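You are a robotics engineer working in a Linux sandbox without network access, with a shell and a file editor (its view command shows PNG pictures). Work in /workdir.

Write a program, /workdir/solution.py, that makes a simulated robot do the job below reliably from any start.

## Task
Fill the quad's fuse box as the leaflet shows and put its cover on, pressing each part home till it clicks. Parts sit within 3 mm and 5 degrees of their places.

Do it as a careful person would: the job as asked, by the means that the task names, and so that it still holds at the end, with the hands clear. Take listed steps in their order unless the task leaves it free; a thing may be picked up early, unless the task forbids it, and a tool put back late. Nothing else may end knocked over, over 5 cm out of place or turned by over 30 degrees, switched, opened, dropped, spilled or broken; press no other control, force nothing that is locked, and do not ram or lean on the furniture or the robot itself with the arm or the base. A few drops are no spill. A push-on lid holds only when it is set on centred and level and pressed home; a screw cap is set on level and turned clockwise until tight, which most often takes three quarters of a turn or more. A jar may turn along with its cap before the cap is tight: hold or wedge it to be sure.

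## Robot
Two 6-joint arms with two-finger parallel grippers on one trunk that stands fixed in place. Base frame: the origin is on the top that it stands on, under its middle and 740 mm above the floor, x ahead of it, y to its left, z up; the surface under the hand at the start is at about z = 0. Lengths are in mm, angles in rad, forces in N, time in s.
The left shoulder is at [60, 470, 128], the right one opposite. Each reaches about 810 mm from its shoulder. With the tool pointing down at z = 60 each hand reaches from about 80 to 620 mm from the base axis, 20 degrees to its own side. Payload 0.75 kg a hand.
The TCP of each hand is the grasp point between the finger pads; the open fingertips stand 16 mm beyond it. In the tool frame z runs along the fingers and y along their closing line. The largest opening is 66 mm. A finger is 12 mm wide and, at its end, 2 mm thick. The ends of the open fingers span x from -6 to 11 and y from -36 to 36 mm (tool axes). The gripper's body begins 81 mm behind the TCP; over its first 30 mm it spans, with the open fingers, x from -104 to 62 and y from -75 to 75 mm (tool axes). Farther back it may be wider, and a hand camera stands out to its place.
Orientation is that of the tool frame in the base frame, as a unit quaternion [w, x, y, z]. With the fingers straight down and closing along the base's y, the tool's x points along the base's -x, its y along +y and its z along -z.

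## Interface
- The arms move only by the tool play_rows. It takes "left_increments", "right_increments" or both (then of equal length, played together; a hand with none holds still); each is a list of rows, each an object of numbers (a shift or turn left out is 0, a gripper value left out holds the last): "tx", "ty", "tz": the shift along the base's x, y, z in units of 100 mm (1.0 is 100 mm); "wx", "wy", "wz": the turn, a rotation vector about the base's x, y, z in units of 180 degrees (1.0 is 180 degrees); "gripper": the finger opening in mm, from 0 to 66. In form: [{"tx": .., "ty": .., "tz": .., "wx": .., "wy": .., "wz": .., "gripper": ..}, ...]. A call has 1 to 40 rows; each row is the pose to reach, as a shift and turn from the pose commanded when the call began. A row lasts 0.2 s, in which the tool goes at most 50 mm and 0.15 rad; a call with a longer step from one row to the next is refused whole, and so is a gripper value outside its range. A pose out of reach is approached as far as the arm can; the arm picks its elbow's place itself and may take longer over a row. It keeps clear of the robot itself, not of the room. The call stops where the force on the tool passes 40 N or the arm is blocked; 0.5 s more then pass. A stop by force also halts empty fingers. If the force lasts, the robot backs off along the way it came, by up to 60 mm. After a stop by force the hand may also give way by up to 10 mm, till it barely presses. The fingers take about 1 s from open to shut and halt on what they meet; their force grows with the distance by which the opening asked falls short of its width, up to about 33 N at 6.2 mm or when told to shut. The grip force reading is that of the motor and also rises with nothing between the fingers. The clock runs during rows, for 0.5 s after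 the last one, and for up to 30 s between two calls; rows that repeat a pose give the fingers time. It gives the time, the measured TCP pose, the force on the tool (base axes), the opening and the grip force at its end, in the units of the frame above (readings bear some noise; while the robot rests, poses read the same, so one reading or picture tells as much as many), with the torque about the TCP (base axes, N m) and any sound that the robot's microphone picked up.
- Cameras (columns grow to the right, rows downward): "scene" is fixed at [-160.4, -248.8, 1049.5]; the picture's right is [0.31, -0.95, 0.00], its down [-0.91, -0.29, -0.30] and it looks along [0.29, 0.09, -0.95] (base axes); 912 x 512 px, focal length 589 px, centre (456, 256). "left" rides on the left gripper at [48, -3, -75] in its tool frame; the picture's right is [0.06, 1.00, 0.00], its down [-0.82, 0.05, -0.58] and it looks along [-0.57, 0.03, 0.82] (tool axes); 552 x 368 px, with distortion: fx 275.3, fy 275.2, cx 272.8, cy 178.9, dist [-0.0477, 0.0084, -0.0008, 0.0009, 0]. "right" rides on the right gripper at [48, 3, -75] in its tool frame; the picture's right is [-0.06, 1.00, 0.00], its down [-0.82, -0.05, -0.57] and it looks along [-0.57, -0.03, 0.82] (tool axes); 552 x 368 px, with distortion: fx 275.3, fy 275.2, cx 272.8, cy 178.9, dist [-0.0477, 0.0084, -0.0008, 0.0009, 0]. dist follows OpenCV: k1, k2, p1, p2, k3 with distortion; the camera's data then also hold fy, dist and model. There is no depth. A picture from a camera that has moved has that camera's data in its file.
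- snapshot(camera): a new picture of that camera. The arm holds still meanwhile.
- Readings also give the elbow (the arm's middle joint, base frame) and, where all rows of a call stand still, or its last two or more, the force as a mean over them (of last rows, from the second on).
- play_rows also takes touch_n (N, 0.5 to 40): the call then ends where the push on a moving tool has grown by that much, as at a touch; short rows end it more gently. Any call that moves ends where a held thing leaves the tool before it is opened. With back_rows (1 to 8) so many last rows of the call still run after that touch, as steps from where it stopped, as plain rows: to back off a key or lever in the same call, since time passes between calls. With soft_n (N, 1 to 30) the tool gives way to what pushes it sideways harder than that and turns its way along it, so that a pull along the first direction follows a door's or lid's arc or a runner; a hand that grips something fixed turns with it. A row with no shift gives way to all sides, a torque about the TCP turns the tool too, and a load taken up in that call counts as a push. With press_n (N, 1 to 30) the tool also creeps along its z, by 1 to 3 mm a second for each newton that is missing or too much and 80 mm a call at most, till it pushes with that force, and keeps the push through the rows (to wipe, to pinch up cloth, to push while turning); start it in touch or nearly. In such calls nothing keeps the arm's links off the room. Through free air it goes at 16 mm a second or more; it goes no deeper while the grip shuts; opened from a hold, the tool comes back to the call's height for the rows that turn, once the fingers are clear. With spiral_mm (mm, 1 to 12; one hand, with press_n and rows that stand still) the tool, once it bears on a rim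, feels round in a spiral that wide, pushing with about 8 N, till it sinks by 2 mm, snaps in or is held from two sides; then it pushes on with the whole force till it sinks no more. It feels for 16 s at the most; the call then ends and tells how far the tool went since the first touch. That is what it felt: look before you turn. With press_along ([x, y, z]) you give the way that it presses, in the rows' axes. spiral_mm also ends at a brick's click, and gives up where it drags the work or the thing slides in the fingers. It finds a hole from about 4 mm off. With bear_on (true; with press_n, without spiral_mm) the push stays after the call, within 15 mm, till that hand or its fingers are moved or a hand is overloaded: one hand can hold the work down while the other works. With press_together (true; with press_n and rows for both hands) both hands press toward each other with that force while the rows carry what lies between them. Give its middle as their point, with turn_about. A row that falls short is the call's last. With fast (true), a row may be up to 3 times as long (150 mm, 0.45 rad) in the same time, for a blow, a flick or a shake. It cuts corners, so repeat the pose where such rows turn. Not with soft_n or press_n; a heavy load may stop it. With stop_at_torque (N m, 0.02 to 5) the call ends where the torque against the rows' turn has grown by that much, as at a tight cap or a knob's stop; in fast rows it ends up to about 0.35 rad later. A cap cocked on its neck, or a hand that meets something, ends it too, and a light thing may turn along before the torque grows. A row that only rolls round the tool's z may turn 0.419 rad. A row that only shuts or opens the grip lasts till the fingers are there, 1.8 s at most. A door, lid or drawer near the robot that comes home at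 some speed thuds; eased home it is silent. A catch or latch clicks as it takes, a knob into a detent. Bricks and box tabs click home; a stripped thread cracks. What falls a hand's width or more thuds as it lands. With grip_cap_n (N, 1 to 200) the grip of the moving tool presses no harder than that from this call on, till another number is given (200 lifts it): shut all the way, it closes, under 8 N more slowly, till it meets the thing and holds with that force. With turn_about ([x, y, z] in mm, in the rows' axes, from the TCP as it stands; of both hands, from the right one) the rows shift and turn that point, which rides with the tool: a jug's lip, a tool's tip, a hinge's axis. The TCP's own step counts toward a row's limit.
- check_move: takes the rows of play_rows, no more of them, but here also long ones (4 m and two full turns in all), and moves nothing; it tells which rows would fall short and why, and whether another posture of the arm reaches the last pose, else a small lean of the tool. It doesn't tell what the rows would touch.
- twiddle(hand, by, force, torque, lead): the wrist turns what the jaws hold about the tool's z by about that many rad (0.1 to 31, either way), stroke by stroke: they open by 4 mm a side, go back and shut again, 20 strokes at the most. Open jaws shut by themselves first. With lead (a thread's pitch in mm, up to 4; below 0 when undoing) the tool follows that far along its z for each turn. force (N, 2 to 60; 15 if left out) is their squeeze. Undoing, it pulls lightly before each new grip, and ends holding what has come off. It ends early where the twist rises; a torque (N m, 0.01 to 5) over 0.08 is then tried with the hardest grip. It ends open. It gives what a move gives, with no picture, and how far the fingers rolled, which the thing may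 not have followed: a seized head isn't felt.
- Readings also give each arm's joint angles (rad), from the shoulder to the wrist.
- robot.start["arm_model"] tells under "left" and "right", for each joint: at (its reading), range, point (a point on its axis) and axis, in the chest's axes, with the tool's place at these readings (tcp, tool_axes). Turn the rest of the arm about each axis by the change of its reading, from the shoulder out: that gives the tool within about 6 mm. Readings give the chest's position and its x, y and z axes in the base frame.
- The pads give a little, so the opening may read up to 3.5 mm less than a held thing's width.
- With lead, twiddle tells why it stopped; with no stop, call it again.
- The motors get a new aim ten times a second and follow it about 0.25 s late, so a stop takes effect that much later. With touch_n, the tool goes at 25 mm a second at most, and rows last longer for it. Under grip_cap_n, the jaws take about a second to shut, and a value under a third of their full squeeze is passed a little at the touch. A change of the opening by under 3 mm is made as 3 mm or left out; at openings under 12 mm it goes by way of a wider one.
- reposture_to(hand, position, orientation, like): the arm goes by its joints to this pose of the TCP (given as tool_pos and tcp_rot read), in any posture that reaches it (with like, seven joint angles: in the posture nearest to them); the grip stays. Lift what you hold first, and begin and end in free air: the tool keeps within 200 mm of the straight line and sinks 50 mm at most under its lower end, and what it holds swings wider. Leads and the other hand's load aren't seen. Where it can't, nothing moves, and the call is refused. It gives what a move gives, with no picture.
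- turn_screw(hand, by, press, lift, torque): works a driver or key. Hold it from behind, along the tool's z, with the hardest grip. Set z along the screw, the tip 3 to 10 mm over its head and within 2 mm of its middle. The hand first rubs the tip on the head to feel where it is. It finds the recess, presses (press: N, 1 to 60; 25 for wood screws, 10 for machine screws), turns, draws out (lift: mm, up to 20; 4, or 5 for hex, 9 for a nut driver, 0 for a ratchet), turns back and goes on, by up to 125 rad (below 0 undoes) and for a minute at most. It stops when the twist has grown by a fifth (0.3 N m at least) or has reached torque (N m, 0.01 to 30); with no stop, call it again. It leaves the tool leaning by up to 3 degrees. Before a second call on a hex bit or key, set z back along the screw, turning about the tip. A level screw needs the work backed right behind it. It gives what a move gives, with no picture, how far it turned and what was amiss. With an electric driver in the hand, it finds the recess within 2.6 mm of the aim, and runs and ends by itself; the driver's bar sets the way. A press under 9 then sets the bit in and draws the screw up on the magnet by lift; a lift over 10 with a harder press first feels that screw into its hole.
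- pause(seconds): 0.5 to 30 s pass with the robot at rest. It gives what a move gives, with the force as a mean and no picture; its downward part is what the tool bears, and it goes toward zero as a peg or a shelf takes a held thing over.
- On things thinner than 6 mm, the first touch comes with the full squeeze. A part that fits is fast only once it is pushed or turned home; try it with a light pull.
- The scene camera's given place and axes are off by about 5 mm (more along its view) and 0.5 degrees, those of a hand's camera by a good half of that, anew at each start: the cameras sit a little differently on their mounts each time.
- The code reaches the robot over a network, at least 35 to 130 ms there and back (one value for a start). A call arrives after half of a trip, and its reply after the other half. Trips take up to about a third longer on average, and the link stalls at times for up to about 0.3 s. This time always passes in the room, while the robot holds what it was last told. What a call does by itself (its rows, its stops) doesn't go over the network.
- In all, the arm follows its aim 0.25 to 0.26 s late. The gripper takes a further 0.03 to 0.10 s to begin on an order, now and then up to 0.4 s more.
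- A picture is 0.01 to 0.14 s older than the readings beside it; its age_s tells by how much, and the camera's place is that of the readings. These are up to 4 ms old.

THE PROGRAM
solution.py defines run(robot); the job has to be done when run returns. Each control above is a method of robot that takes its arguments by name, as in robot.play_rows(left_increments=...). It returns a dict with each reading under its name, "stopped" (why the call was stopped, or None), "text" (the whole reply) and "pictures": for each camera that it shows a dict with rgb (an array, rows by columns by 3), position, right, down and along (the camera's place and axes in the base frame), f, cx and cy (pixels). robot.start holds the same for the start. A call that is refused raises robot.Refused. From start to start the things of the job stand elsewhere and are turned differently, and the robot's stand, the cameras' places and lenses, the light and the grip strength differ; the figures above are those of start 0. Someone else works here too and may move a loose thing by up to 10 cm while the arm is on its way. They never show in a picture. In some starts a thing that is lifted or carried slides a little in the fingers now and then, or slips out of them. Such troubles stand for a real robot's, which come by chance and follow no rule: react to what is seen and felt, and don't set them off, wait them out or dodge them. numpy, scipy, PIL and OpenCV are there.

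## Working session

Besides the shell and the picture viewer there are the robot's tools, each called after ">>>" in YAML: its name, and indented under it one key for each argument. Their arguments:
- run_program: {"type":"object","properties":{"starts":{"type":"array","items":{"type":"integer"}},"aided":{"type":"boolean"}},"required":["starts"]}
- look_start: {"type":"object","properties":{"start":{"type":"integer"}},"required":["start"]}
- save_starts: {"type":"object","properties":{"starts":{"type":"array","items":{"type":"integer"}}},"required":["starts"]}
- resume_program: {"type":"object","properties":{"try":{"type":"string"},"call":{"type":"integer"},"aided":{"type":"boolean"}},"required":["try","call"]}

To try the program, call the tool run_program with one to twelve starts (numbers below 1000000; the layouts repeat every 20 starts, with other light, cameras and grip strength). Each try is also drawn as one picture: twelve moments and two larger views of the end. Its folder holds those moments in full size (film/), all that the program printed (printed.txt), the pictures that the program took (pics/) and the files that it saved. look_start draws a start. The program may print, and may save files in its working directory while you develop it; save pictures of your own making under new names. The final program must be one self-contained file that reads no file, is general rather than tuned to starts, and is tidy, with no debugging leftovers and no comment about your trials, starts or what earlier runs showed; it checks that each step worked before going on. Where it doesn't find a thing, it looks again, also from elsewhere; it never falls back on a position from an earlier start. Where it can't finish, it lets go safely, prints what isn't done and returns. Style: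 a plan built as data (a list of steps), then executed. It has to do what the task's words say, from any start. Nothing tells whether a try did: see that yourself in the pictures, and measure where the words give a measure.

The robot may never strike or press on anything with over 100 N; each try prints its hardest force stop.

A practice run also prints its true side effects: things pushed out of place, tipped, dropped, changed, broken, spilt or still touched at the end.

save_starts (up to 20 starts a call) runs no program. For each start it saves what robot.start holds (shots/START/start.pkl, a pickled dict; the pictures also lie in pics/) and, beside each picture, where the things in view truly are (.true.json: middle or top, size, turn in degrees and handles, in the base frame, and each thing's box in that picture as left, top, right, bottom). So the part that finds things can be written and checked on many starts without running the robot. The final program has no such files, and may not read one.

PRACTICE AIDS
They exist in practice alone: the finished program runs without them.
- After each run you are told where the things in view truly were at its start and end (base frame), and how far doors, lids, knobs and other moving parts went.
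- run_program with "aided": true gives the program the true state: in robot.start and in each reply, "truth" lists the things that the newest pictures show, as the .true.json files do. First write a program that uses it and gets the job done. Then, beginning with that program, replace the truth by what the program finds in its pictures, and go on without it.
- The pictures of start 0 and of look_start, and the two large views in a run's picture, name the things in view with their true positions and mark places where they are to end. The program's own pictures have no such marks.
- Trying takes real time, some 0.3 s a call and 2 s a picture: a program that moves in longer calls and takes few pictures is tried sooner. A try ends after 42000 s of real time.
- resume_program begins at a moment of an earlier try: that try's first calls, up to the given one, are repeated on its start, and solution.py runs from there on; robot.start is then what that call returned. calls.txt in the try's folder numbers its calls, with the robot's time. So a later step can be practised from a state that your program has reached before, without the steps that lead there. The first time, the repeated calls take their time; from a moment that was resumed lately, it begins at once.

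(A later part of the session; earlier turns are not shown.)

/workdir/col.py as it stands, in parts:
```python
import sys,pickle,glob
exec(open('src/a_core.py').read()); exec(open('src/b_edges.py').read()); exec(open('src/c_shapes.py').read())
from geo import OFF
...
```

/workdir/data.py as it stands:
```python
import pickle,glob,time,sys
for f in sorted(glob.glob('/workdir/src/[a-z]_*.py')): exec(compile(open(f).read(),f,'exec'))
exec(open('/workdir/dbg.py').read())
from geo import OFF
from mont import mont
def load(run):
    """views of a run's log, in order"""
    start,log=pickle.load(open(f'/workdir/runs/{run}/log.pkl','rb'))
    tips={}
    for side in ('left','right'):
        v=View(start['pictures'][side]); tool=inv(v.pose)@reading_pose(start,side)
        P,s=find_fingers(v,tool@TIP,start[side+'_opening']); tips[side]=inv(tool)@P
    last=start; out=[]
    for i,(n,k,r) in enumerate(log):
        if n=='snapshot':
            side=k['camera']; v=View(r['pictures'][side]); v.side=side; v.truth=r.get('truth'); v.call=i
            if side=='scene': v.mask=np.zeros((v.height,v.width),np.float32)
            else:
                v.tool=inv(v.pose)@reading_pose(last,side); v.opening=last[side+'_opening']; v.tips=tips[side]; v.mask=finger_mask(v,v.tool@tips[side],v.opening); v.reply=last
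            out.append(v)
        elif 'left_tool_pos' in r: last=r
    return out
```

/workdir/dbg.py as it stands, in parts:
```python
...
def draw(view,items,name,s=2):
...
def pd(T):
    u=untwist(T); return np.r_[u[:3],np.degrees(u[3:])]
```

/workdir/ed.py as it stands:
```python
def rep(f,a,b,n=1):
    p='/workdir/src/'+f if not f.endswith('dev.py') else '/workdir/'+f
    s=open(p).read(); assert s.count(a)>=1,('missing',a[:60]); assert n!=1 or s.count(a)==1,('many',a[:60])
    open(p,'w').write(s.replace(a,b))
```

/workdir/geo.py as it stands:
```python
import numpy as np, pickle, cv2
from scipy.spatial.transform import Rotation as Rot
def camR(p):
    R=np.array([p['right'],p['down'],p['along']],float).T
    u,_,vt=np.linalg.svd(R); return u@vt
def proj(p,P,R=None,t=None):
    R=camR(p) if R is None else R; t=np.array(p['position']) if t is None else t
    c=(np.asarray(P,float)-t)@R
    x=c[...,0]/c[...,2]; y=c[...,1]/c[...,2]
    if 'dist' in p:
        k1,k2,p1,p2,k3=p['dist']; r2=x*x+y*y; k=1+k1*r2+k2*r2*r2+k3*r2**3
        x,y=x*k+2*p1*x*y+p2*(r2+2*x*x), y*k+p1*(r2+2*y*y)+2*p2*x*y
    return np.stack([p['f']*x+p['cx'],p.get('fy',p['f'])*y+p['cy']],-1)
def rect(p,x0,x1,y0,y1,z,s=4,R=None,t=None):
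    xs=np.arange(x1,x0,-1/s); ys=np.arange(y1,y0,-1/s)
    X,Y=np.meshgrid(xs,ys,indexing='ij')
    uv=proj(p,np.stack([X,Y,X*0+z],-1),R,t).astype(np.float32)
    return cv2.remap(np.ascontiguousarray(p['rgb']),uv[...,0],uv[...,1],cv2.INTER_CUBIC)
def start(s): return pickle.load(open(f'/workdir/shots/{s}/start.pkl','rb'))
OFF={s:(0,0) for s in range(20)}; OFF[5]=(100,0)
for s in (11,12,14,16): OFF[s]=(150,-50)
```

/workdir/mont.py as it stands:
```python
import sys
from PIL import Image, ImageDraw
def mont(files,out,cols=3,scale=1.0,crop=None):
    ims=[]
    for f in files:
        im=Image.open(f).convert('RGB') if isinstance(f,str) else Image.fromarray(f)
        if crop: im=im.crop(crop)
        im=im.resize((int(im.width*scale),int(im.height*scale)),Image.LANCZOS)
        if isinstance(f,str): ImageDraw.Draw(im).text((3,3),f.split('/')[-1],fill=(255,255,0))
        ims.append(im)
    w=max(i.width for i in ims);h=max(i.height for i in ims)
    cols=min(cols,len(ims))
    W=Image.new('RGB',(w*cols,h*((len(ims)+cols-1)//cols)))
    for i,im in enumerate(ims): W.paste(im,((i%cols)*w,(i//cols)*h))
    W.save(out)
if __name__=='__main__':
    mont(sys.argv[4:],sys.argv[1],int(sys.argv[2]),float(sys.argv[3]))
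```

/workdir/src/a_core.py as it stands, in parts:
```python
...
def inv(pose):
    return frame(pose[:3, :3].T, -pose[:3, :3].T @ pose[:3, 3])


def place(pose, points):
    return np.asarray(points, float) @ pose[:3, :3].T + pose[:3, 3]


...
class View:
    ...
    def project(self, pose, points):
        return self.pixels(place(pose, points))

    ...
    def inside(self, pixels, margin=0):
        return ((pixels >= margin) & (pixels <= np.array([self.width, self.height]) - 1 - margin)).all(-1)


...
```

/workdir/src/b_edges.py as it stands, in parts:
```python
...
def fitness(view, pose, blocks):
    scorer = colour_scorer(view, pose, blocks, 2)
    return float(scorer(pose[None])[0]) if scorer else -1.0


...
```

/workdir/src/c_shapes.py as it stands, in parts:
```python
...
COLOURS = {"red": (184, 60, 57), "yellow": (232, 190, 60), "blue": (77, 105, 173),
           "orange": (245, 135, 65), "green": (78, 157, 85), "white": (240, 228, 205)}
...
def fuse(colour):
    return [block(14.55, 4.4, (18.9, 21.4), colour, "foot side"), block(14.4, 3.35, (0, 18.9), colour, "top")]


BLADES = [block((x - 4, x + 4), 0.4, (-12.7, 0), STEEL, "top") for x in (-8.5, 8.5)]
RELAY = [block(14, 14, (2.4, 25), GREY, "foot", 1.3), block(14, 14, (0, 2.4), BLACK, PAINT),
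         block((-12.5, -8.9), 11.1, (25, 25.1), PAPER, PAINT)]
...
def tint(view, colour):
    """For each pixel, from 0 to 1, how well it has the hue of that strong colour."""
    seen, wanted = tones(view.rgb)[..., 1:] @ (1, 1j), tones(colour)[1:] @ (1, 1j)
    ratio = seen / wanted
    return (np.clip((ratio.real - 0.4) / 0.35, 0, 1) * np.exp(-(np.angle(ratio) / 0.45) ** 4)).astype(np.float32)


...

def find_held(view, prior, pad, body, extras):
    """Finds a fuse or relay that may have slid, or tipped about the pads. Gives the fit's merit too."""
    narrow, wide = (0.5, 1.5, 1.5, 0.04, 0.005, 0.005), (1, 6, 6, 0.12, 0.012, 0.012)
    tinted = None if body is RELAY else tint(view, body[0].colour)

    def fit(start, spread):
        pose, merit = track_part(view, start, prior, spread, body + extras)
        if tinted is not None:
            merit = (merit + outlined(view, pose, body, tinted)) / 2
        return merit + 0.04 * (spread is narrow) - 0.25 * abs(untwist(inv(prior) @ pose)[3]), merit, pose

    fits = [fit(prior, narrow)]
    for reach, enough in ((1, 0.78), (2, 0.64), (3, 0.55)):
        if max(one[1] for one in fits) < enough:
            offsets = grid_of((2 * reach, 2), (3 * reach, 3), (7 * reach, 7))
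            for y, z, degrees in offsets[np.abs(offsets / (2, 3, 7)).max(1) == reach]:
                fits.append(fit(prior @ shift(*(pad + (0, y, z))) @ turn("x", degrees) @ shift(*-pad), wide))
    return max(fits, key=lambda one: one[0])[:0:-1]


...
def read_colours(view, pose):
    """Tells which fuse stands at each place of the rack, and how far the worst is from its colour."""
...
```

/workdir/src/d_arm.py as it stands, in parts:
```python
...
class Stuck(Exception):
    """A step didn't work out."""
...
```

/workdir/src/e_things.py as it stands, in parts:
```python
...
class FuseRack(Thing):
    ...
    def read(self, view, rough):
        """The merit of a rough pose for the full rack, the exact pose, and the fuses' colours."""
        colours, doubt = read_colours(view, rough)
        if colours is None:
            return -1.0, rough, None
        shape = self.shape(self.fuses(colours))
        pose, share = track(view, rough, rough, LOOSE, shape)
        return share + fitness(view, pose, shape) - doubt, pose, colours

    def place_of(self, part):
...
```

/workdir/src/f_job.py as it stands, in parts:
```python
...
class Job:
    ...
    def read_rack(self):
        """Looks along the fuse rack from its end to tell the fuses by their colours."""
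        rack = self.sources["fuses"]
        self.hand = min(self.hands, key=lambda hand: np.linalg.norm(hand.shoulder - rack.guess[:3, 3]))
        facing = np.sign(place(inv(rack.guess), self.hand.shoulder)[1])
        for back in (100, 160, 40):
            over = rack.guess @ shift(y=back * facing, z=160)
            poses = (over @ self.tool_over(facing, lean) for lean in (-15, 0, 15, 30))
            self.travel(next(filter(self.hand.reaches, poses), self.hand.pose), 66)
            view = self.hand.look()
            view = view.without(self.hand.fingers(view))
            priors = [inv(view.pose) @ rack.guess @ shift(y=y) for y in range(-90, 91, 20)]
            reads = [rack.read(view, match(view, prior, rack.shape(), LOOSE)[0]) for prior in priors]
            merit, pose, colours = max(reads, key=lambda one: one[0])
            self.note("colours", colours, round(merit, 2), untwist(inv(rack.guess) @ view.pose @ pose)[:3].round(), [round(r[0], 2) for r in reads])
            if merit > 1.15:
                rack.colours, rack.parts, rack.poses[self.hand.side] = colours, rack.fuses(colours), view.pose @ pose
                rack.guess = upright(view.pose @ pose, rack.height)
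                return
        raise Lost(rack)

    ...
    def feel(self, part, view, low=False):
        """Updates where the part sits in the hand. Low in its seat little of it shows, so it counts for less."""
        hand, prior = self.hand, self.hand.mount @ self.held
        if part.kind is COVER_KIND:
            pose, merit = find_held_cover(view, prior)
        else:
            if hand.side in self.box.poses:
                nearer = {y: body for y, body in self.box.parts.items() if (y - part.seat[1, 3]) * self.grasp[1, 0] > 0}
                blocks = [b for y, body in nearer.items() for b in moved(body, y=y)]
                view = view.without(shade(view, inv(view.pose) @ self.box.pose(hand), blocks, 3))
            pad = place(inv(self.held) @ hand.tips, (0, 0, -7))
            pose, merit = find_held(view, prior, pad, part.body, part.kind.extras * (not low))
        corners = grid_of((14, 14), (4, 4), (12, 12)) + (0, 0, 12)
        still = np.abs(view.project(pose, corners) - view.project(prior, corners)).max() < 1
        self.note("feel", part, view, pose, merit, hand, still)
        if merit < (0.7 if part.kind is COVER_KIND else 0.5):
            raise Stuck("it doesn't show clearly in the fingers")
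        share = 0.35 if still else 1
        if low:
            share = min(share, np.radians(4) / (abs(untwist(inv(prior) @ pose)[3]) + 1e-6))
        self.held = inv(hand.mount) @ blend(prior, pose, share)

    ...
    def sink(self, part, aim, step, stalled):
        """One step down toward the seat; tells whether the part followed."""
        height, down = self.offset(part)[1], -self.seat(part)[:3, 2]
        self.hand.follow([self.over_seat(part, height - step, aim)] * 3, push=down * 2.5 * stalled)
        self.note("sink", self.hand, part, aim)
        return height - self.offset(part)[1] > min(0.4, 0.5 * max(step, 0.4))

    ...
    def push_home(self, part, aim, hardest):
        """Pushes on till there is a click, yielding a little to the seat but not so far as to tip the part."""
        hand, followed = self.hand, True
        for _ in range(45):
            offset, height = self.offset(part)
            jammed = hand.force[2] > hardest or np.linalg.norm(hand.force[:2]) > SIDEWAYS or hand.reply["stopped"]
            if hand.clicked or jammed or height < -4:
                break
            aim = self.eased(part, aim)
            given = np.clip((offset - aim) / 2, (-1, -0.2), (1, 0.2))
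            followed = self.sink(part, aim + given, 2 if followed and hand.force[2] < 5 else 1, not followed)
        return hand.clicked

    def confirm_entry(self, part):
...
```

```bash
cd /workdir && grep -h "colours {" runs/0{23,25,28,31}_*/notes.txt | cut -c1-260 | sed 's/{.*}//' | head -70
```

```text
7 colours  1.43 [-7. 10. -4.]
13 colours  1.43 [-5. 4. -4.]
9 colours  1.44 [-5. 0. -4.]
19 colours  1.47 [-2. 18. 2.]
13 colours  0.87 [-3. 13. -2.]
24 colours  1.45 [-11. 5. 0.]
25 colours  1.61 [-3. -6. -7.]
19 colours  1.54 [ 5. 44. -2.]
7 colours  1.68 [24. 2. -0.]
7 colours  1.48 [-11. 26. 8.]
7 colours  1.4 [ 4. 5. -6.]
15 colours  1.06 [ 4. 38. -4.]
26 colours  0.75 [-16. 48. -7.]
37 colours  0.93 [-14. 10. -6.]
48 colours  0.78 [-14. 8. -8.]
59 colours  1.05 [-16. 45. -4.]
70 colours  0.94 [-16. 46. -3.]
81 colours  1.03 [-16. 43. -3.]
92 colours  1.0 [-15. 48. -5.]
15 colours  1.46 [-2. 38. -5.]
13 colours  1.5 [-6. 4. -3.] [np.float32(1.0), np.float32(0.93), np.float32(0.85), np.float32(0.98), np.float32(1.49), np.float32(1.5), np.float32(1.47), np.float32(1.05), np.flo
13 colours  1.66 [-10. 60. 4.] [np.float32(0.25), np.float32(0.48), np.float32(0.47), np.float32(0.94), np.float32(0.85), np.float32(0.87), np.float32(0.88), np.float32(0.94), np
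25 colours  1.57 [-1. -6. -5.] [np.float32(0.31), np.float32(0.97), np.float32(0.85), np.float32(1.48), np.float32(1.57), np.float32(1.52), np.float32(1.05), np.float32(1.52), np
15 colours  1.09 [ 3. 39. -4.] [np.float32(1.0), np.float32(1.07), np.float32(1.03), np.float32(1.01), np.float32(1.04), np.float32(0.89), np.float32(0.9), np.float32(1.09), -1.0
19 colours  1.54 [ 4. 79. -4.] [np.float32(1.05), np.float32(0.44), np.float32(1.05), np.float32(0.74), np.float32(0.88), np.float32(0.79), np.float32(0.69), np.float32(0.89), np
9 colours  1.51 [-2. -8. 4.] [np.float32(0.1), np.float32(0.93), np.float32(0.94), np.float32(1.04), np.float32(1.49), np.float32(1.43), np.float32(1.45), np.float32(1.51), np.fl
7 colours  1.47 [ 7. -9. 0.] [np.float32(0.96), np.float32(0.82), np.float32(0.89), np.float32(0.95), np.float32(1.47), np.float32(1.47), np.float32(1.01), np.float32(1.46), np.f
9 colours  1.56 [2. 0. 3.] [np.float32(0.83), np.float32(0.83), np.float32(0.76), np.float32(0.8), np.float32(1.49), np.float32(1.56), np.float32(1.52), np.float32(1.1), np.float
13 colours  1.57 [-6. -2. -4.] [np.float32(0.55), np.float32(0.92), np.float32(0.91), np.float32(0.84), np.float32(1.57), np.float32(1.56), np.float32(1.53), np.float32(1.0), np.
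13 colours  1.54 [ 7. 36. 1.] [np.float32(0.88), np.float32(1.05), np.float32(0.79), np.float32(0.76), np.float32(1.09), np.float32(0.75), np.float32(1.49), np.float32(1.5), -1.0
9 colours  1.58 [ 9. -6. 0.] [np.float32(1.05), np.float32(1.18), np.float32(1.04), np.float32(1.06), np.float32(1.43), np.float32(1.53), np.float32(1.05), np.float32(1.58), -1.0
7 colours  1.43 [-12. 8. 2.] [np.float32(0.81), np.float32(0.71), np.float32(0.97), np.float32(0.67), np.float32(1.41), np.float32(1.43), np.float32(1.43), np.float32(1.07), np.f
9 colours  1.67 [ 4. 30. 1.] [np.float32(0.93), np.float32(1.13), np.float32(1.06), np.float32(0.83), np.float32(0.76), np.float32(1.65), np.float32(1.63), np.float32(1.66), np.f
9 colours  1.53 [24. 10. -1.] [np.float32(0.25), np.float32(0.38), np.float32(0.9), np.float32(0.9), np.float32(1.02), np.float32(1.5), np.float32(1.49), np.float32(1.06), np.flo
13 colours  1.42 [ 9. 23. -1.] [np.float32(0.62), np.float32(0.88), np.float32(0.8), np.float32(0.92), np.float32(0.81), np.float32(1.42), np.float32(1.34), np.float32(1.3), np.f
9 colours  1.55 [-13. -6. 2.] [np.float32(0.93), np.float32(0.86), np.float32(0.91), np.float32(1.55), np.float32(1.32), np.float32(1.42), np.float32(1.11), np.float32(1.14), -1.
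7 colours  1.51 [-30. 12. -2.] [np.float32(1.19), np.float32(1.03), np.float32(1.05), np.float32(1.01), np.float32(1.51), np.float32(1.47), np.float32(1.48), np.float32(0.99), np
13 colours  1.52 [-5. 3. 1.] [np.float32(0.85), np.float32(1.26), np.float32(0.76), np.float32(0.8), np.float32(1.46), np.float32(1.52), np.float32(1.44), np.float32(0.96), np.fl
9 colours  1.41 [-7. -6. 1.] [np.float32(0.69), np.float32(0.71), np.float32(0.64), np.float32(0.97), np.float32(1.37), np.float32(1.41), np.float32(0.98), np.float32(1.35), np.f
7 colours  1.7 [-9. -9. 7.] [np.float32(1.03), np.float32(1.0), np.float32(1.0), np.float32(1.0), np.float32(1.65), np.float32(1.66), np.float32(1.7), np.float32(1.49), np.float3
13 colours  1.35 [-6. -4. -4.] [np.float32(0.79), np.float32(0.77), np.float32(0.49), np.float32(0.72), np.float32(1.31), np.float32(1.35), np.float32(1.31), np.float32(1.27), np
13 colours  1.55 [23. 60. -3.] [np.float32(0.16), np.float32(1.05), np.float32(0.79), np.float32(0.74), np.float32(1.13), np.float32(0.92), np.float32(1.14), np.float32(1.42), np
25 colours  1.6 [-22. 54. -8.] [np.float32(0.35), np.float32(1.07), np.float32(1.1), np.float32(1.09), np.float32(0.85), np.float32(1.1), np.float32(1.1), np.float32(1.59), np.fl
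7 colours  1.47 [-8. 11. -3.] [np.float32(0.75), np.float32(0.89), np.float32(0.93), np.float32(0.83), np.float32(1.39), np.float32(1.43), np.float32(1.44), np.float32(1.04), np.
9 colours  1.4 [-3. 0. -2.] [np.float32(0.86), np.float32(0.85), np.float32(0.74), np.float32(1.07), np.float32(1.39), np.float32(1.37), np.float32(1.39), np.float32(1.4), np.flo
19 colours  1.44 [ 1. 19. 4.] [np.float32(0.85), np.float32(0.95), np.float32(1.19), np.float32(0.88), np.float32(0.92), np.float32(1.38), np.float32(1.44), np.float32(1.39), np.
13 colours  1.66 [-3. 59. 3.] [np.float32(0.41), np.float32(0.54), np.float32(0.79), np.float32(0.93), np.float32(0.94), np.float32(0.77), np.float32(0.8), np.float32(0.75), np.f
25 colours  1.54 [-1. -5. -5.] [np.float32(1.12), np.float32(1.17), np.float32(0.78), np.float32(1.15), np.float32(1.49), np.float32(1.43), np.float32(1.0), np.float32(1.54), np.
21 colours  1.2 [ 7. 40. -2.] [np.float32(1.19), np.float32(1.19), np.float32(1.18), np.float32(0.9), np.float32(1.15), np.float32(0.92), np.float32(1.15), np.float32(1.2), -1.0,
7 colours  1.65 [26. 0. 2.] [np.float32(0.2), np.float32(1.01), np.float32(0.91), np.float32(1.06), np.float32(1.65), np.float32(1.6), np.float32(1.64), np.float32(1.09), -1.0, -
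7 colours  1.49 [-12. 26. 7.] [np.float32(0.93), np.float32(0.92), np.float32(1.11), np.float32(1.09), np.float32(1.11), np.float32(1.46), np.float32(1.46), np.float32(1.45), np.
7 colours  1.43 [ 5. 6. -5.] [np.float32(0.93), np.float32(0.96), np.float32(1.06), np.float32(0.92), np.float32(1.08), np.float32(1.43), np.float32(1.36), np.float32(0.93), np.f
15 colours  1.1 [-1. 39. -2.] [np.float32(1.06), np.float32(1.08), np.float32(1.08), np.float32(1.08), np.float32(1.09), np.float32(0.8), np.float32(1.09), np.float32(1.1), -1.0,
19 colours  1.52 [ 2. 80. -3.] [np.float32(-0.29), -1.0, np.float32(0.07), np.float32(0.76), np.float32(0.75), np.float32(1.03), np.float32(0.96), np.float32(1.06), np.float32(1.
7 colours  1.58 [ 7. -9. 0.] [np.float32(0.98), np.float32(0.92), np.float32(0.75), np.float32(0.97), np.float32(1.58), np.float32(1.37), np.float32(1.05), np.float32(1.03), np.f
13 colours  1.07 [-17. 44. -0.] [np.float32(0.44), np.float32(0.31), np.float32(1.06), np.float32(1.07), np.float32(1.01), np.float32(1.06), np.float32(1.07), -1.0, -1.0, -1.0]
17 colours  1.38 [-19. 85. -0.] [np.float32(0.52), np.float32(0.22), np.float32(0.31), np.float32(0.86), np.float32(0.35), np.float32(0.95), np.float32(0.9), np.float32(0.96), np
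```

```bash
cd /workdir && cat > s9.py <<'EOF'
exec(open('data.py').read())
import re
ims=[]
for r in ('031_start1006','031_start1009','031_start1003','028_start1022'):
    t=open('runs/'+r+'/notes.txt').read(); vs={v.call+1:v for v in load(r)}
    for m in list(re.finditer(r'(\d+) colours \{',t))[:2]:
        ims.append(vs[int(m.group(1))].rgb.astype(np.uint8)); print(r,m.group(1))
mont(ims[:6],'v/rack.png',3,0.8)
EOF
python s9.py
```

```text
031_start1006 21
031_start1009 7
031_start1003 19
028_start1022 9
```

View /workdir/v/rack.png

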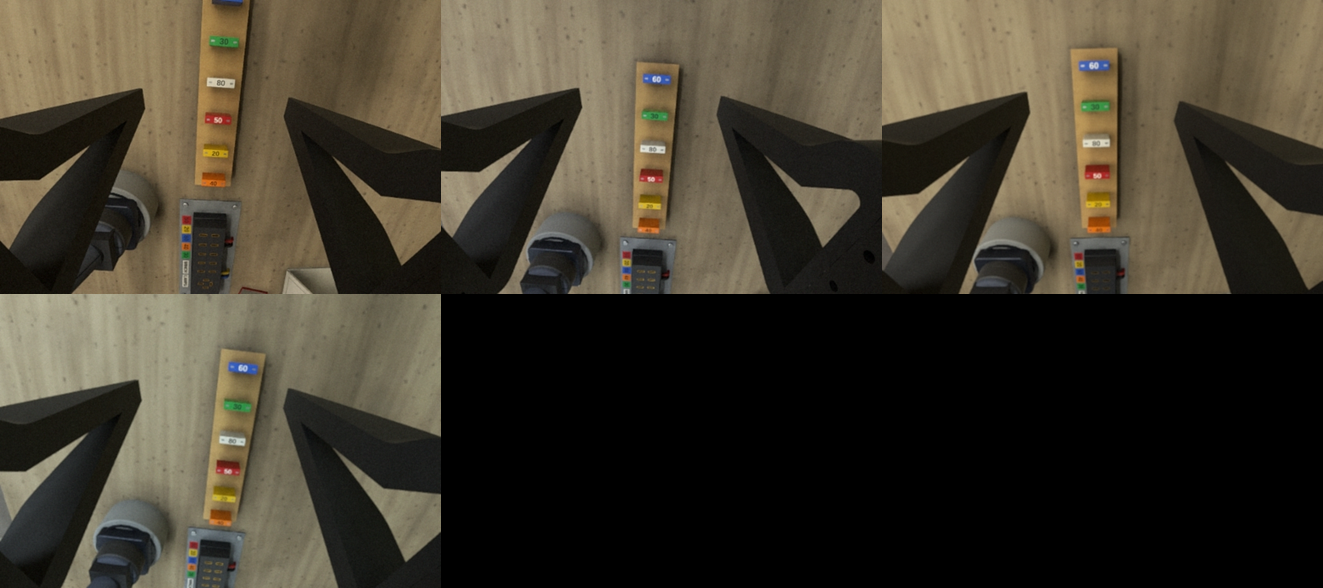

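```bash
cd /workdir && cat > /tmp/e.py <<'EOF'
from ed import rep
rep('e_things.py','''        """The merit of a rough pose for the full rack, the exact pose, and the fuses' colours."""
        colours, doubt = read_colours(view, rough)
        if colours is None:
            return -1.0, rough, None
''','''        """The merit of a rough pose for the full rack, the exact pose, and the fuses' colours.

        The picture has to reach past both ends, or the row could be counted from the wrong fuse.
        """
        colours, doubt = read_colours(view, rough)
        if colours is None or not view.inside(view.project(rough, [(0, -140, 21), (0, 140, 21)])).all():
            return -1.0, rough, None
''')
rep('e_things.py',"return share + fitness(view, pose, shape) - doubt, pose, colours","return 2 * share + fitness(view, pose, shape) - doubt, pose, colours")
rep('f_job.py',"for back in (100, 160, 40):","for back in (130, 185, 75):")
rep('f_job.py',"if merit > 1.15:","if merit > 2.2:")
rep('f_job.py',"[round(r[0], 2) for r in reads])","np.round([r[0] for r in reads], 2))")
EOF
PYTHONPATH=. python /tmp/e.py; grep -n "fault" runs/031_start1008/notes.txt | head; awk '/fault/ && !d {d=NR} {l[NR]=$0} END {for(i=d-42;i<=d+12;i++) print l[i]}' runs/031_start1008/notes.txt | cut -c1-170
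```

```text
172:240 fault it doesn't click
174:247 fault it doesn't show clearly in the fingers
177:253 fault it doesn't show clearly in the fingers
195:284 fault the fuse rack isn't where it was seen
200:297 fault the fuse rack isn't where it was seen
204:308 fault the fuse rack has been moved
208:317 fault the fuse rack isn't where it was seen
213:332 fault the fuse rack isn't where it was seen
201 feel orange fuse s 0.72 S [ 0.1 0. -1.6 1.5 -0.1 0.4] 28.1
201 see fuse box m 2.60 w 2.5 sl 8/8 [ 0.1 1.3 1.4 1.2 -0.5 -0.1]
201 hover [1.9 0.1] h 60.5 [-1.2 0.4 0.2] [ 1. -10. 1.] ([129.0, -83.0, 101.0], 1, -90.0)
203 feel orange fuse s 0.72 S [-0. 0.2 -1.2 1.2 0.2 0.3] 28.1
203 see fuse box m 2.46 w 2.5 sl 8/8 [ 1. -0.6 -2.9 -1. 0.8 0.1]
203 hover [-2.9 2.3] h 51.8 [ 0.5 -0.8 -0. ] [ 1. -2. 1.] ([125.0, -81.0, 90.0], 1, -90.0)
207 feel orange fuse s 0.73 S [-0. 0.2 -1.3 1.3 0.2 0.3] 28.1
207 see fuse box m 2.62 w 1 sl 9/9 [ 2.2 0.2 0.6 -0.2 -0.3 0.6]
207 hover [-2.8 -0.1] h 23.0 [ 0.4 0.4 -0.3] [ 1. -9. -0.] ([125.0, -83.0, 61.0], 0, -90.0)
210 feel orange fuse s 0.69 [-0.1 0.2 -1.7 2.9 0.3 0.3] 28.1
210 see fuse box m 2.65 w 1 sl 9/9 [ 0.4 -0.3 -0. -0. 0.4 -0. ]
210 hover [-0.8 0.3] h 16.6 [ 1.3 -0.2 0. ] [ 2. -9. -0.] ([127.0, -83.0, 55.0], 1, -90.0)
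211 sink [0. 0.1] [-0.4 1.2] h 14.7 [ 0.2 0.1 -0. ] [ 1. -8. 0.] ([127.0, -82.0, 53.0], 2, -90.0)
212 sink [0. 1.] [0.8 0.2] h 14.7 [-0.1 -0.2 -0.2] [ 1. -6. -0.] ([128.0, -82.0, 53.0], 2, -90.0)
213 sink [0. 1.] [0.9 1.3] h 11.2 [-0.1 -0.2 0.1] [ 1. -8. 0.] ([128.0, -81.0, 50.0], 2, -90.0)
214 sink [0. 1.1] [-0.7 1. ] h 11.7 [-0.2 0.2 -0.1] [-1. 5. -1.] ([127.0, -82.0, 50.0], 2, -90.0)
215 sink [0. 1.1] [0.3 1. ] h 9.1 [0.1 0.3 0.1] [-1. 7. 1.] ([127.0, -82.0, 48.0], 4, -90.0)
216 sink [0. 1.1] [0.4 1. ] h 8.7 [ 0.1 -0.1 0.1] [ 2. -8. 2.] ([127.0, -82.0, 47.0], 4, -90.0)
217 feel orange fuse s 0.68 [-0.1 -0.2 -1. -1.1 0.3 0.3] 28.1
218 sink [ 0.3 -0.3] [-1.1 -1.4] h 11.7 [-0.7 0. -0.2] [-1. 8. 4.] ([126.0, -84.0, 50.0], 1, -90.0)
219 sink [-0.5 -1.3] [-1.1 -1.4] h 11.6 [-0.3 -0.2 -0.2] [0. 6. 7.] ([126.0, -85.0, 50.0], 0, -90.0)
220 sink [-0.5 -1.3] [-1.2 -1.4] h 11.6 [ 0.1 -0.1 -0.1] [-1. 7. 9.] ([126.0, -85.0, 50.0], 0, -90.0)
221 sink [-0.5 -1.4] [-1.4 -1.8] h 11.6 [0.1 0.3 0.3] [-0. -1. 18.] ([127.0, -85.0, 50.0], 0, -90.0)
222 sink [-0.6 -1.6] [-1.3 -1.8] h 11.8 [-0.5 -0.2 0.1] [ 1. -8. 12.] ([126.0, -84.0, 50.0], 1, -90.0)
223 sink [-0.6 -1.8] [-1.4 -1.5] h 11.4 [ 0.6 0.2 -0.2] [-2. 5. 16.] ([126.0, -85.0, 50.0], 1, -90.0)
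224 sink [-0.6 -1.7] [-1.2 -1.6] h 11.6 [-0.4 0.1 -0.1] [ 0. -7. 14.] ([126.0, -84.0, 50.0], 0, -90.0)
225 sink [-0.5 -1.6] [-1.3 -1.5] h 11.3 [-0.4 -0. -0.1] [-2. 4. 17.] ([127.0, -84.0, 50.0], 0, -90.0)
226 sink [-0.6 -1.6] [-1.3 -1.5] h 11.2 [ 0.1 -0. -0.1] [-3. 7. 20.] ([127.0, -84.0, 50.0], 0, -90.0)
227 sink [-0.6 -1.6] [-1.2 -1.5] h 11.3 [ 0.3 -0. -0. ] [-1. -3. 17.] ([127.0, -84.0, 50.0], 0, -90.0)
228 sink [-0.5 -1.6] [-1.2 -1.6] h 11.3 [-0. -0. -0.1] [-1. -4. 21.] ([127.0, -84.0, 50.0], 0, -90.0)
229 sink [-0.5 -1.6] [-1.1 -2.3] h 5.3 [ 0.4 0.1 -0. ] [-2. 6. 23.] ([127.0, -85.0, 50.0], 3, -90.0)
230 sink [-0.5 -1.8] [-0.8 -2.3] h 3.4 [-0.2 0.2 0.1] [ -0. -10. 18.] ([127.0, -85.0, 50.0], 2, -90.0)
231 sink [-0.3 -2.5] [-1. -2.3] h 3.2 [-0.1 0.1 0.1] [-3. 5. 22.] ([127.0, -85.0, 50.0], 2, -90.0)
232 sink [-0.4 -2.5] [-0.9 -1.9] h 2.7 [ 0.1 0.1 -0. ] [-4. 5. 24.] ([127.0, -85.0, 50.0], 2, -90.0)
233 sink [-0.4 -2.5] [-0.8 -3.6] h 0.8 [ 0.1 0.1 -0.1] [-4. 7. 24.] ([127.0, -87.0, 50.0], 8, -90.0)
234 sink [-0.3 -3.6] [-0.5 -3.7] h 1.0 [-0.4 -0. -0.1] [ -2. -10. 19.] ([127.0, -86.0, 50.0], 7, -90.0)
235 sink [-0.2 -3.8] [-0.6 -3.8] h 0.3 [ 0.3 -0.2 -0. ] [-5. 8. 25.] ([127.0, -87.0, 50.0], 9, -90.0)
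236 sink [-0.2 -3.7] [-0.5 -4.2] h 0.0 [-0.4 -0.1 0.1] [ -2. -10. 22.] ([127.0, -87.0, 50.0], 9, -90.0)
237 sink [-0.2 -4.4] [-0.7 -4.2] h -0.4 [ 0.1 -0. -0. ] [-5. 8. 27.] ([127.0, -87.0, 50.0], 10, -90.0)
238 sink [-0.3 -4.2] [-0.6 -4.3] h -0.2 [-0.2 0.2 -0.1] [-3. -7. 25.] ([127.0, -87.0, 50.0], 10, -90.0)
239 sink [-0.2 -4.3] [ 0.4 -3.5] h -6.6 [ 0.8 -0. -0.2] [-5. 7. 28.] ([127.0, -89.0, 48.0], 18, -90.0) at 44 N (the readings are from after the stop); the commanded pose 
240 relaxed [ 1.1 -4.3] h -4.6 [ 0.7 -0.9 -0. ] [-1. 5. -2.] ([127.0, -90.0, 51.0], 18, -89.0)
240 fault it doesn't click
247 feel orange fuse s 0.45 [ -0.1 -4.1 10.2 -14.3 -0.2 -0.8] 27.0
247 fault it doesn't show clearly in the fingers
249 SHORT n: row 3 (row 3: the arm is stretched; short by 3.0 mm and 0.0 rad)
253 feel orange fuse s 0.39 [ 0.3 -3.6 10.6 -3.8 -0.9 -1. ] 27.0
253 fault it doesn't show clearly in the fingers
255 SHORT n: row 4 (row 4: the arm is stretched; short by 10.0 mm and 0.0 rad)
257 SHORT n: row 3 (row 3: the arm is stretched; short by 23.0 mm and 0.035 rad)
262 sink [0. 0.] [-2. 2.] h 14.3 [0.3 0.1 0.5] [ 1. -1. 1.] ([127.0, 61.0, 55.0], 17, -89.0)
263 sink [0. 0.] [ 0.5 -0.3] h 15.2 [-0.2 0.1 0.1] [-1. 4. 0.] ([129.0, 59.0, 56.0], 16, -89.0)
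264 sink [0. 0.] [ 0.8 -0.5] h 12.1 [ 0.1 0.1 -0.2] [-1. 3. 0.] ([129.0, 59.0, 53.0], 17, -90.0)
265 sink [0. 0.] [-0.7 0. ] h 11.4 [ 0. 0. -0.2] [ 0. -4. -1.] ([128.0, 59.0, 52.0], 17, -90.0)
266 sink [0. 0.] [0.8 0.9] h 9.1 [-0.1 -0.4 0.2] [ 0. -1. 1.] ([129.0, 60.0, 50.0], 17, -89.0)
```

```bash
cd /workdir && python mont.py v/a.png 2 0.62 runs/031_start1008/d247_feel.jpg runs/031_start1008/d253_feel.jpg runs/031_start1008/d217_feel.jpg runs/031_start1008/d284_see.jpg; cat > s10.py <<'EOF'
import pickle,glob,numpy as np,collections
runs=sorted(sum([glob.glob(f"runs/{n}_*") for n in ('023','025','028','031')],[]))
F=collections.defaultdict(list)
for r in runs:
    try: N=pickle.load(open(r+'/notes.pkl','rb'))
    except Exception: continue
    seq=[]
    for n in N:
        if n[1]=='sink': seq.append(n)
        elif n[1]=='relaxed':
            if seq and any(s[7]=='snap' for s in seq):
                k=n[2].split()[-1]
                hs=np.array([s[4] for s in seq]); fs=np.array([s[6][2] for s in seq]); i=[s[7]=='snap' for s in seq].index(True)
                hs,fs=hs[:i],fs[:i]
                P={'fuse':12.7,'relay':11,'cover':18}[k]; E={'fuse':4,'relay':4,'cover':7}[k]
                j=np.argmax(hs<P-E)
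                rise=hs[j:].max()
                F[k].append([fs[j:][(hs[j:]>lo)&(hs[j:]<=lo+2)].max(initial=-9) for lo in (-2,0,2,4,6,8,10)]+[rise])
            seq=[]
        elif n[1]=='hover': seq=[]
np.set_printoptions(precision=1,suppress=True)
for k,v in F.items():
    v=np.array(v); print(k,len(v)); print(' max',v.max(0)); print(' p98',np.percentile(v,98,0)); print(' p50',np.percentile(v,50,0))
EOF
python s10.py
```

```text
fuse 218
 max [11.3 20.9 22.2 18.  14.3  9.8  3.  10. ]
 p98 [ 0.9 17.8 20.7 17.6  8.7  6.6 -9.   9.2]
 p50 [-9.  -9.  13.2  8.8  4.3 -9.  -9.   8. ]
relay 77
 max [20.  21.4 22.6 21.5  9.3 -9.  -9.   7. ]
 p98 [-9.  20.4 22.3 18.9  8.7 -9.  -9.   7. ]
 p50 [-9.  -9.  20.  15.3  6.5 -9.  -9.   6.7]
cover 34
 max [-9.  23.3 15.   9.5 18.1 18.7  4.6 10.9]
 p98 [-9.  20.5 14.9  8.5 17.9  9.   3.6 10.9]
 p50 [-9.  14.3  7.2  2.   2.5  2.1 -4.8 10. ]
```

View /workdir/v/a.png

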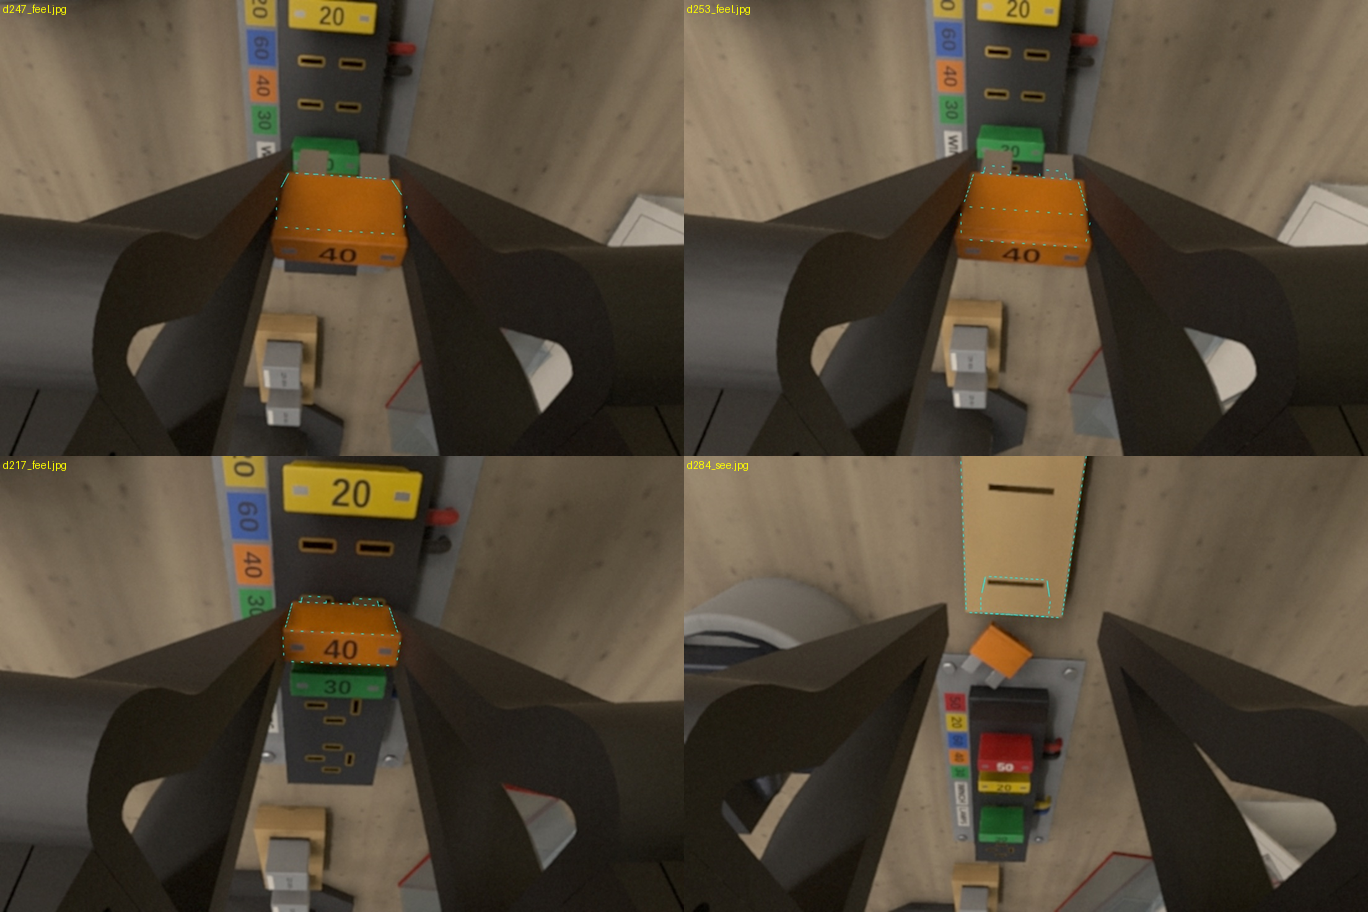

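```bash
cd /workdir && cat > /tmp/e.py <<'EOF'
from ed import rep
rep('c_shapes.py','''def find_held(view, prior, pad, body, extras):
    """Finds a fuse or relay that may have slid, or tipped about the pads. Gives the fit's merit too."""
    narrow, wide = (0.5, 1.5, 1.5, 0.04, 0.005, 0.005), (1, 6, 6, 0.12, 0.012, 0.012)
    tinted = None if body is RELAY else tint(view, body[0].colour)
''','''def find_held(view, prior, tips, body, extras):
    """Finds a fuse or relay that may have slid, or tipped about the pads. Gives the fit's merit too."""
    narrow, wide = (0.5, 1.5, 1.5, 0.04, 0.005, 0.005), (1, 6, 6, 0.12, 0.012, 0.012)
    tinted = None if body is RELAY else tint(view, body[0].colour)
    pad = place(inv(prior) @ tips, (0, 0, -7))
''')
rep('f_job.py','''            pad = place(inv(self.held) @ hand.tips, (0, 0, -7))
            pose, merit = find_held(view, prior, pad, part.body, part.kind.extras * (not low))
''','''            extras = [] if low else part.kind.extras
            pose, merit = find_held(view, prior, hand.seen_tips, part.body, extras)
            if merit < 0.5:
                pose, merit = find_held(view, pose, hand.seen_tips, part.body, extras)
''')
rep('f_job.py','''            if hand.clicked or jammed or height < -4:
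                break
''','''            if hand.clicked or jammed or height < -4:
                break
            if height > part.kind.prongs - 2:
                raise Stuck("it came out of its seat again")
''')
rep('f_job.py','''followed = self.sink(part, aim + given, 2 if followed and hand.force[2] < 5 else 1, not followed)
        return hand.clicked
''','''followed = self.sink(part, aim + given, 2 if followed and hand.force[2] < 5 else 1, not followed)
''')
EOF
PYTHONPATH=. python /tmp/e.py; cat > s11.py <<'EOF'
exec(open('data.py').read())
r='031_start1008'; vs={v.call+1:v for v in load(r)}; N=pickle.load(open('runs/'+r+'/notes.pkl','rb')); ims=[]
for n in N:
    if n[1]=='feel' and n[0] in (247,253):
        _,_,name,pose,held,share,grasp,mount,mask=n; v=vs[n[0]]; v.mask=np.unpackbits(mask)[:v.mask.size].reshape(v.mask.shape).astype(np.float32)
        body=fuse(COLOURS['orange']); p=mount@held
        for k in range(3):
            p,m=find_held(v,p,mount@v.tips,body,BLADES); print(n[0],k,round(m,2),pd(grasp@inv(mount)@p))
            ims.append(draw(v,[(p,body+BLADES)],None)[200:560,380:740])
mont(ims,'v/a.png',3)
EOF
python s11.py
```

```text
247 0 0.45 [ -0.15  -4.07  10.19 -14.27  -0.2   -0.8 ]
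247 1 0.77 [ 0.32 -0.08 16.22 14.3  -2.23  0.44]
247 2 0.81 [ 0.34  0.02 16.1  17.06 -2.2   0.36]
253 0 0.39 [ 0.23 -3.63 10.65 -3.88 -0.84 -1.05]
253 1 0.78 [ 0.33 -0.08 16.19 14.38 -2.35  0.16]
253 2 0.77 [ 0.37 -0.05 16.04 17.04 -2.29  0.21]
```

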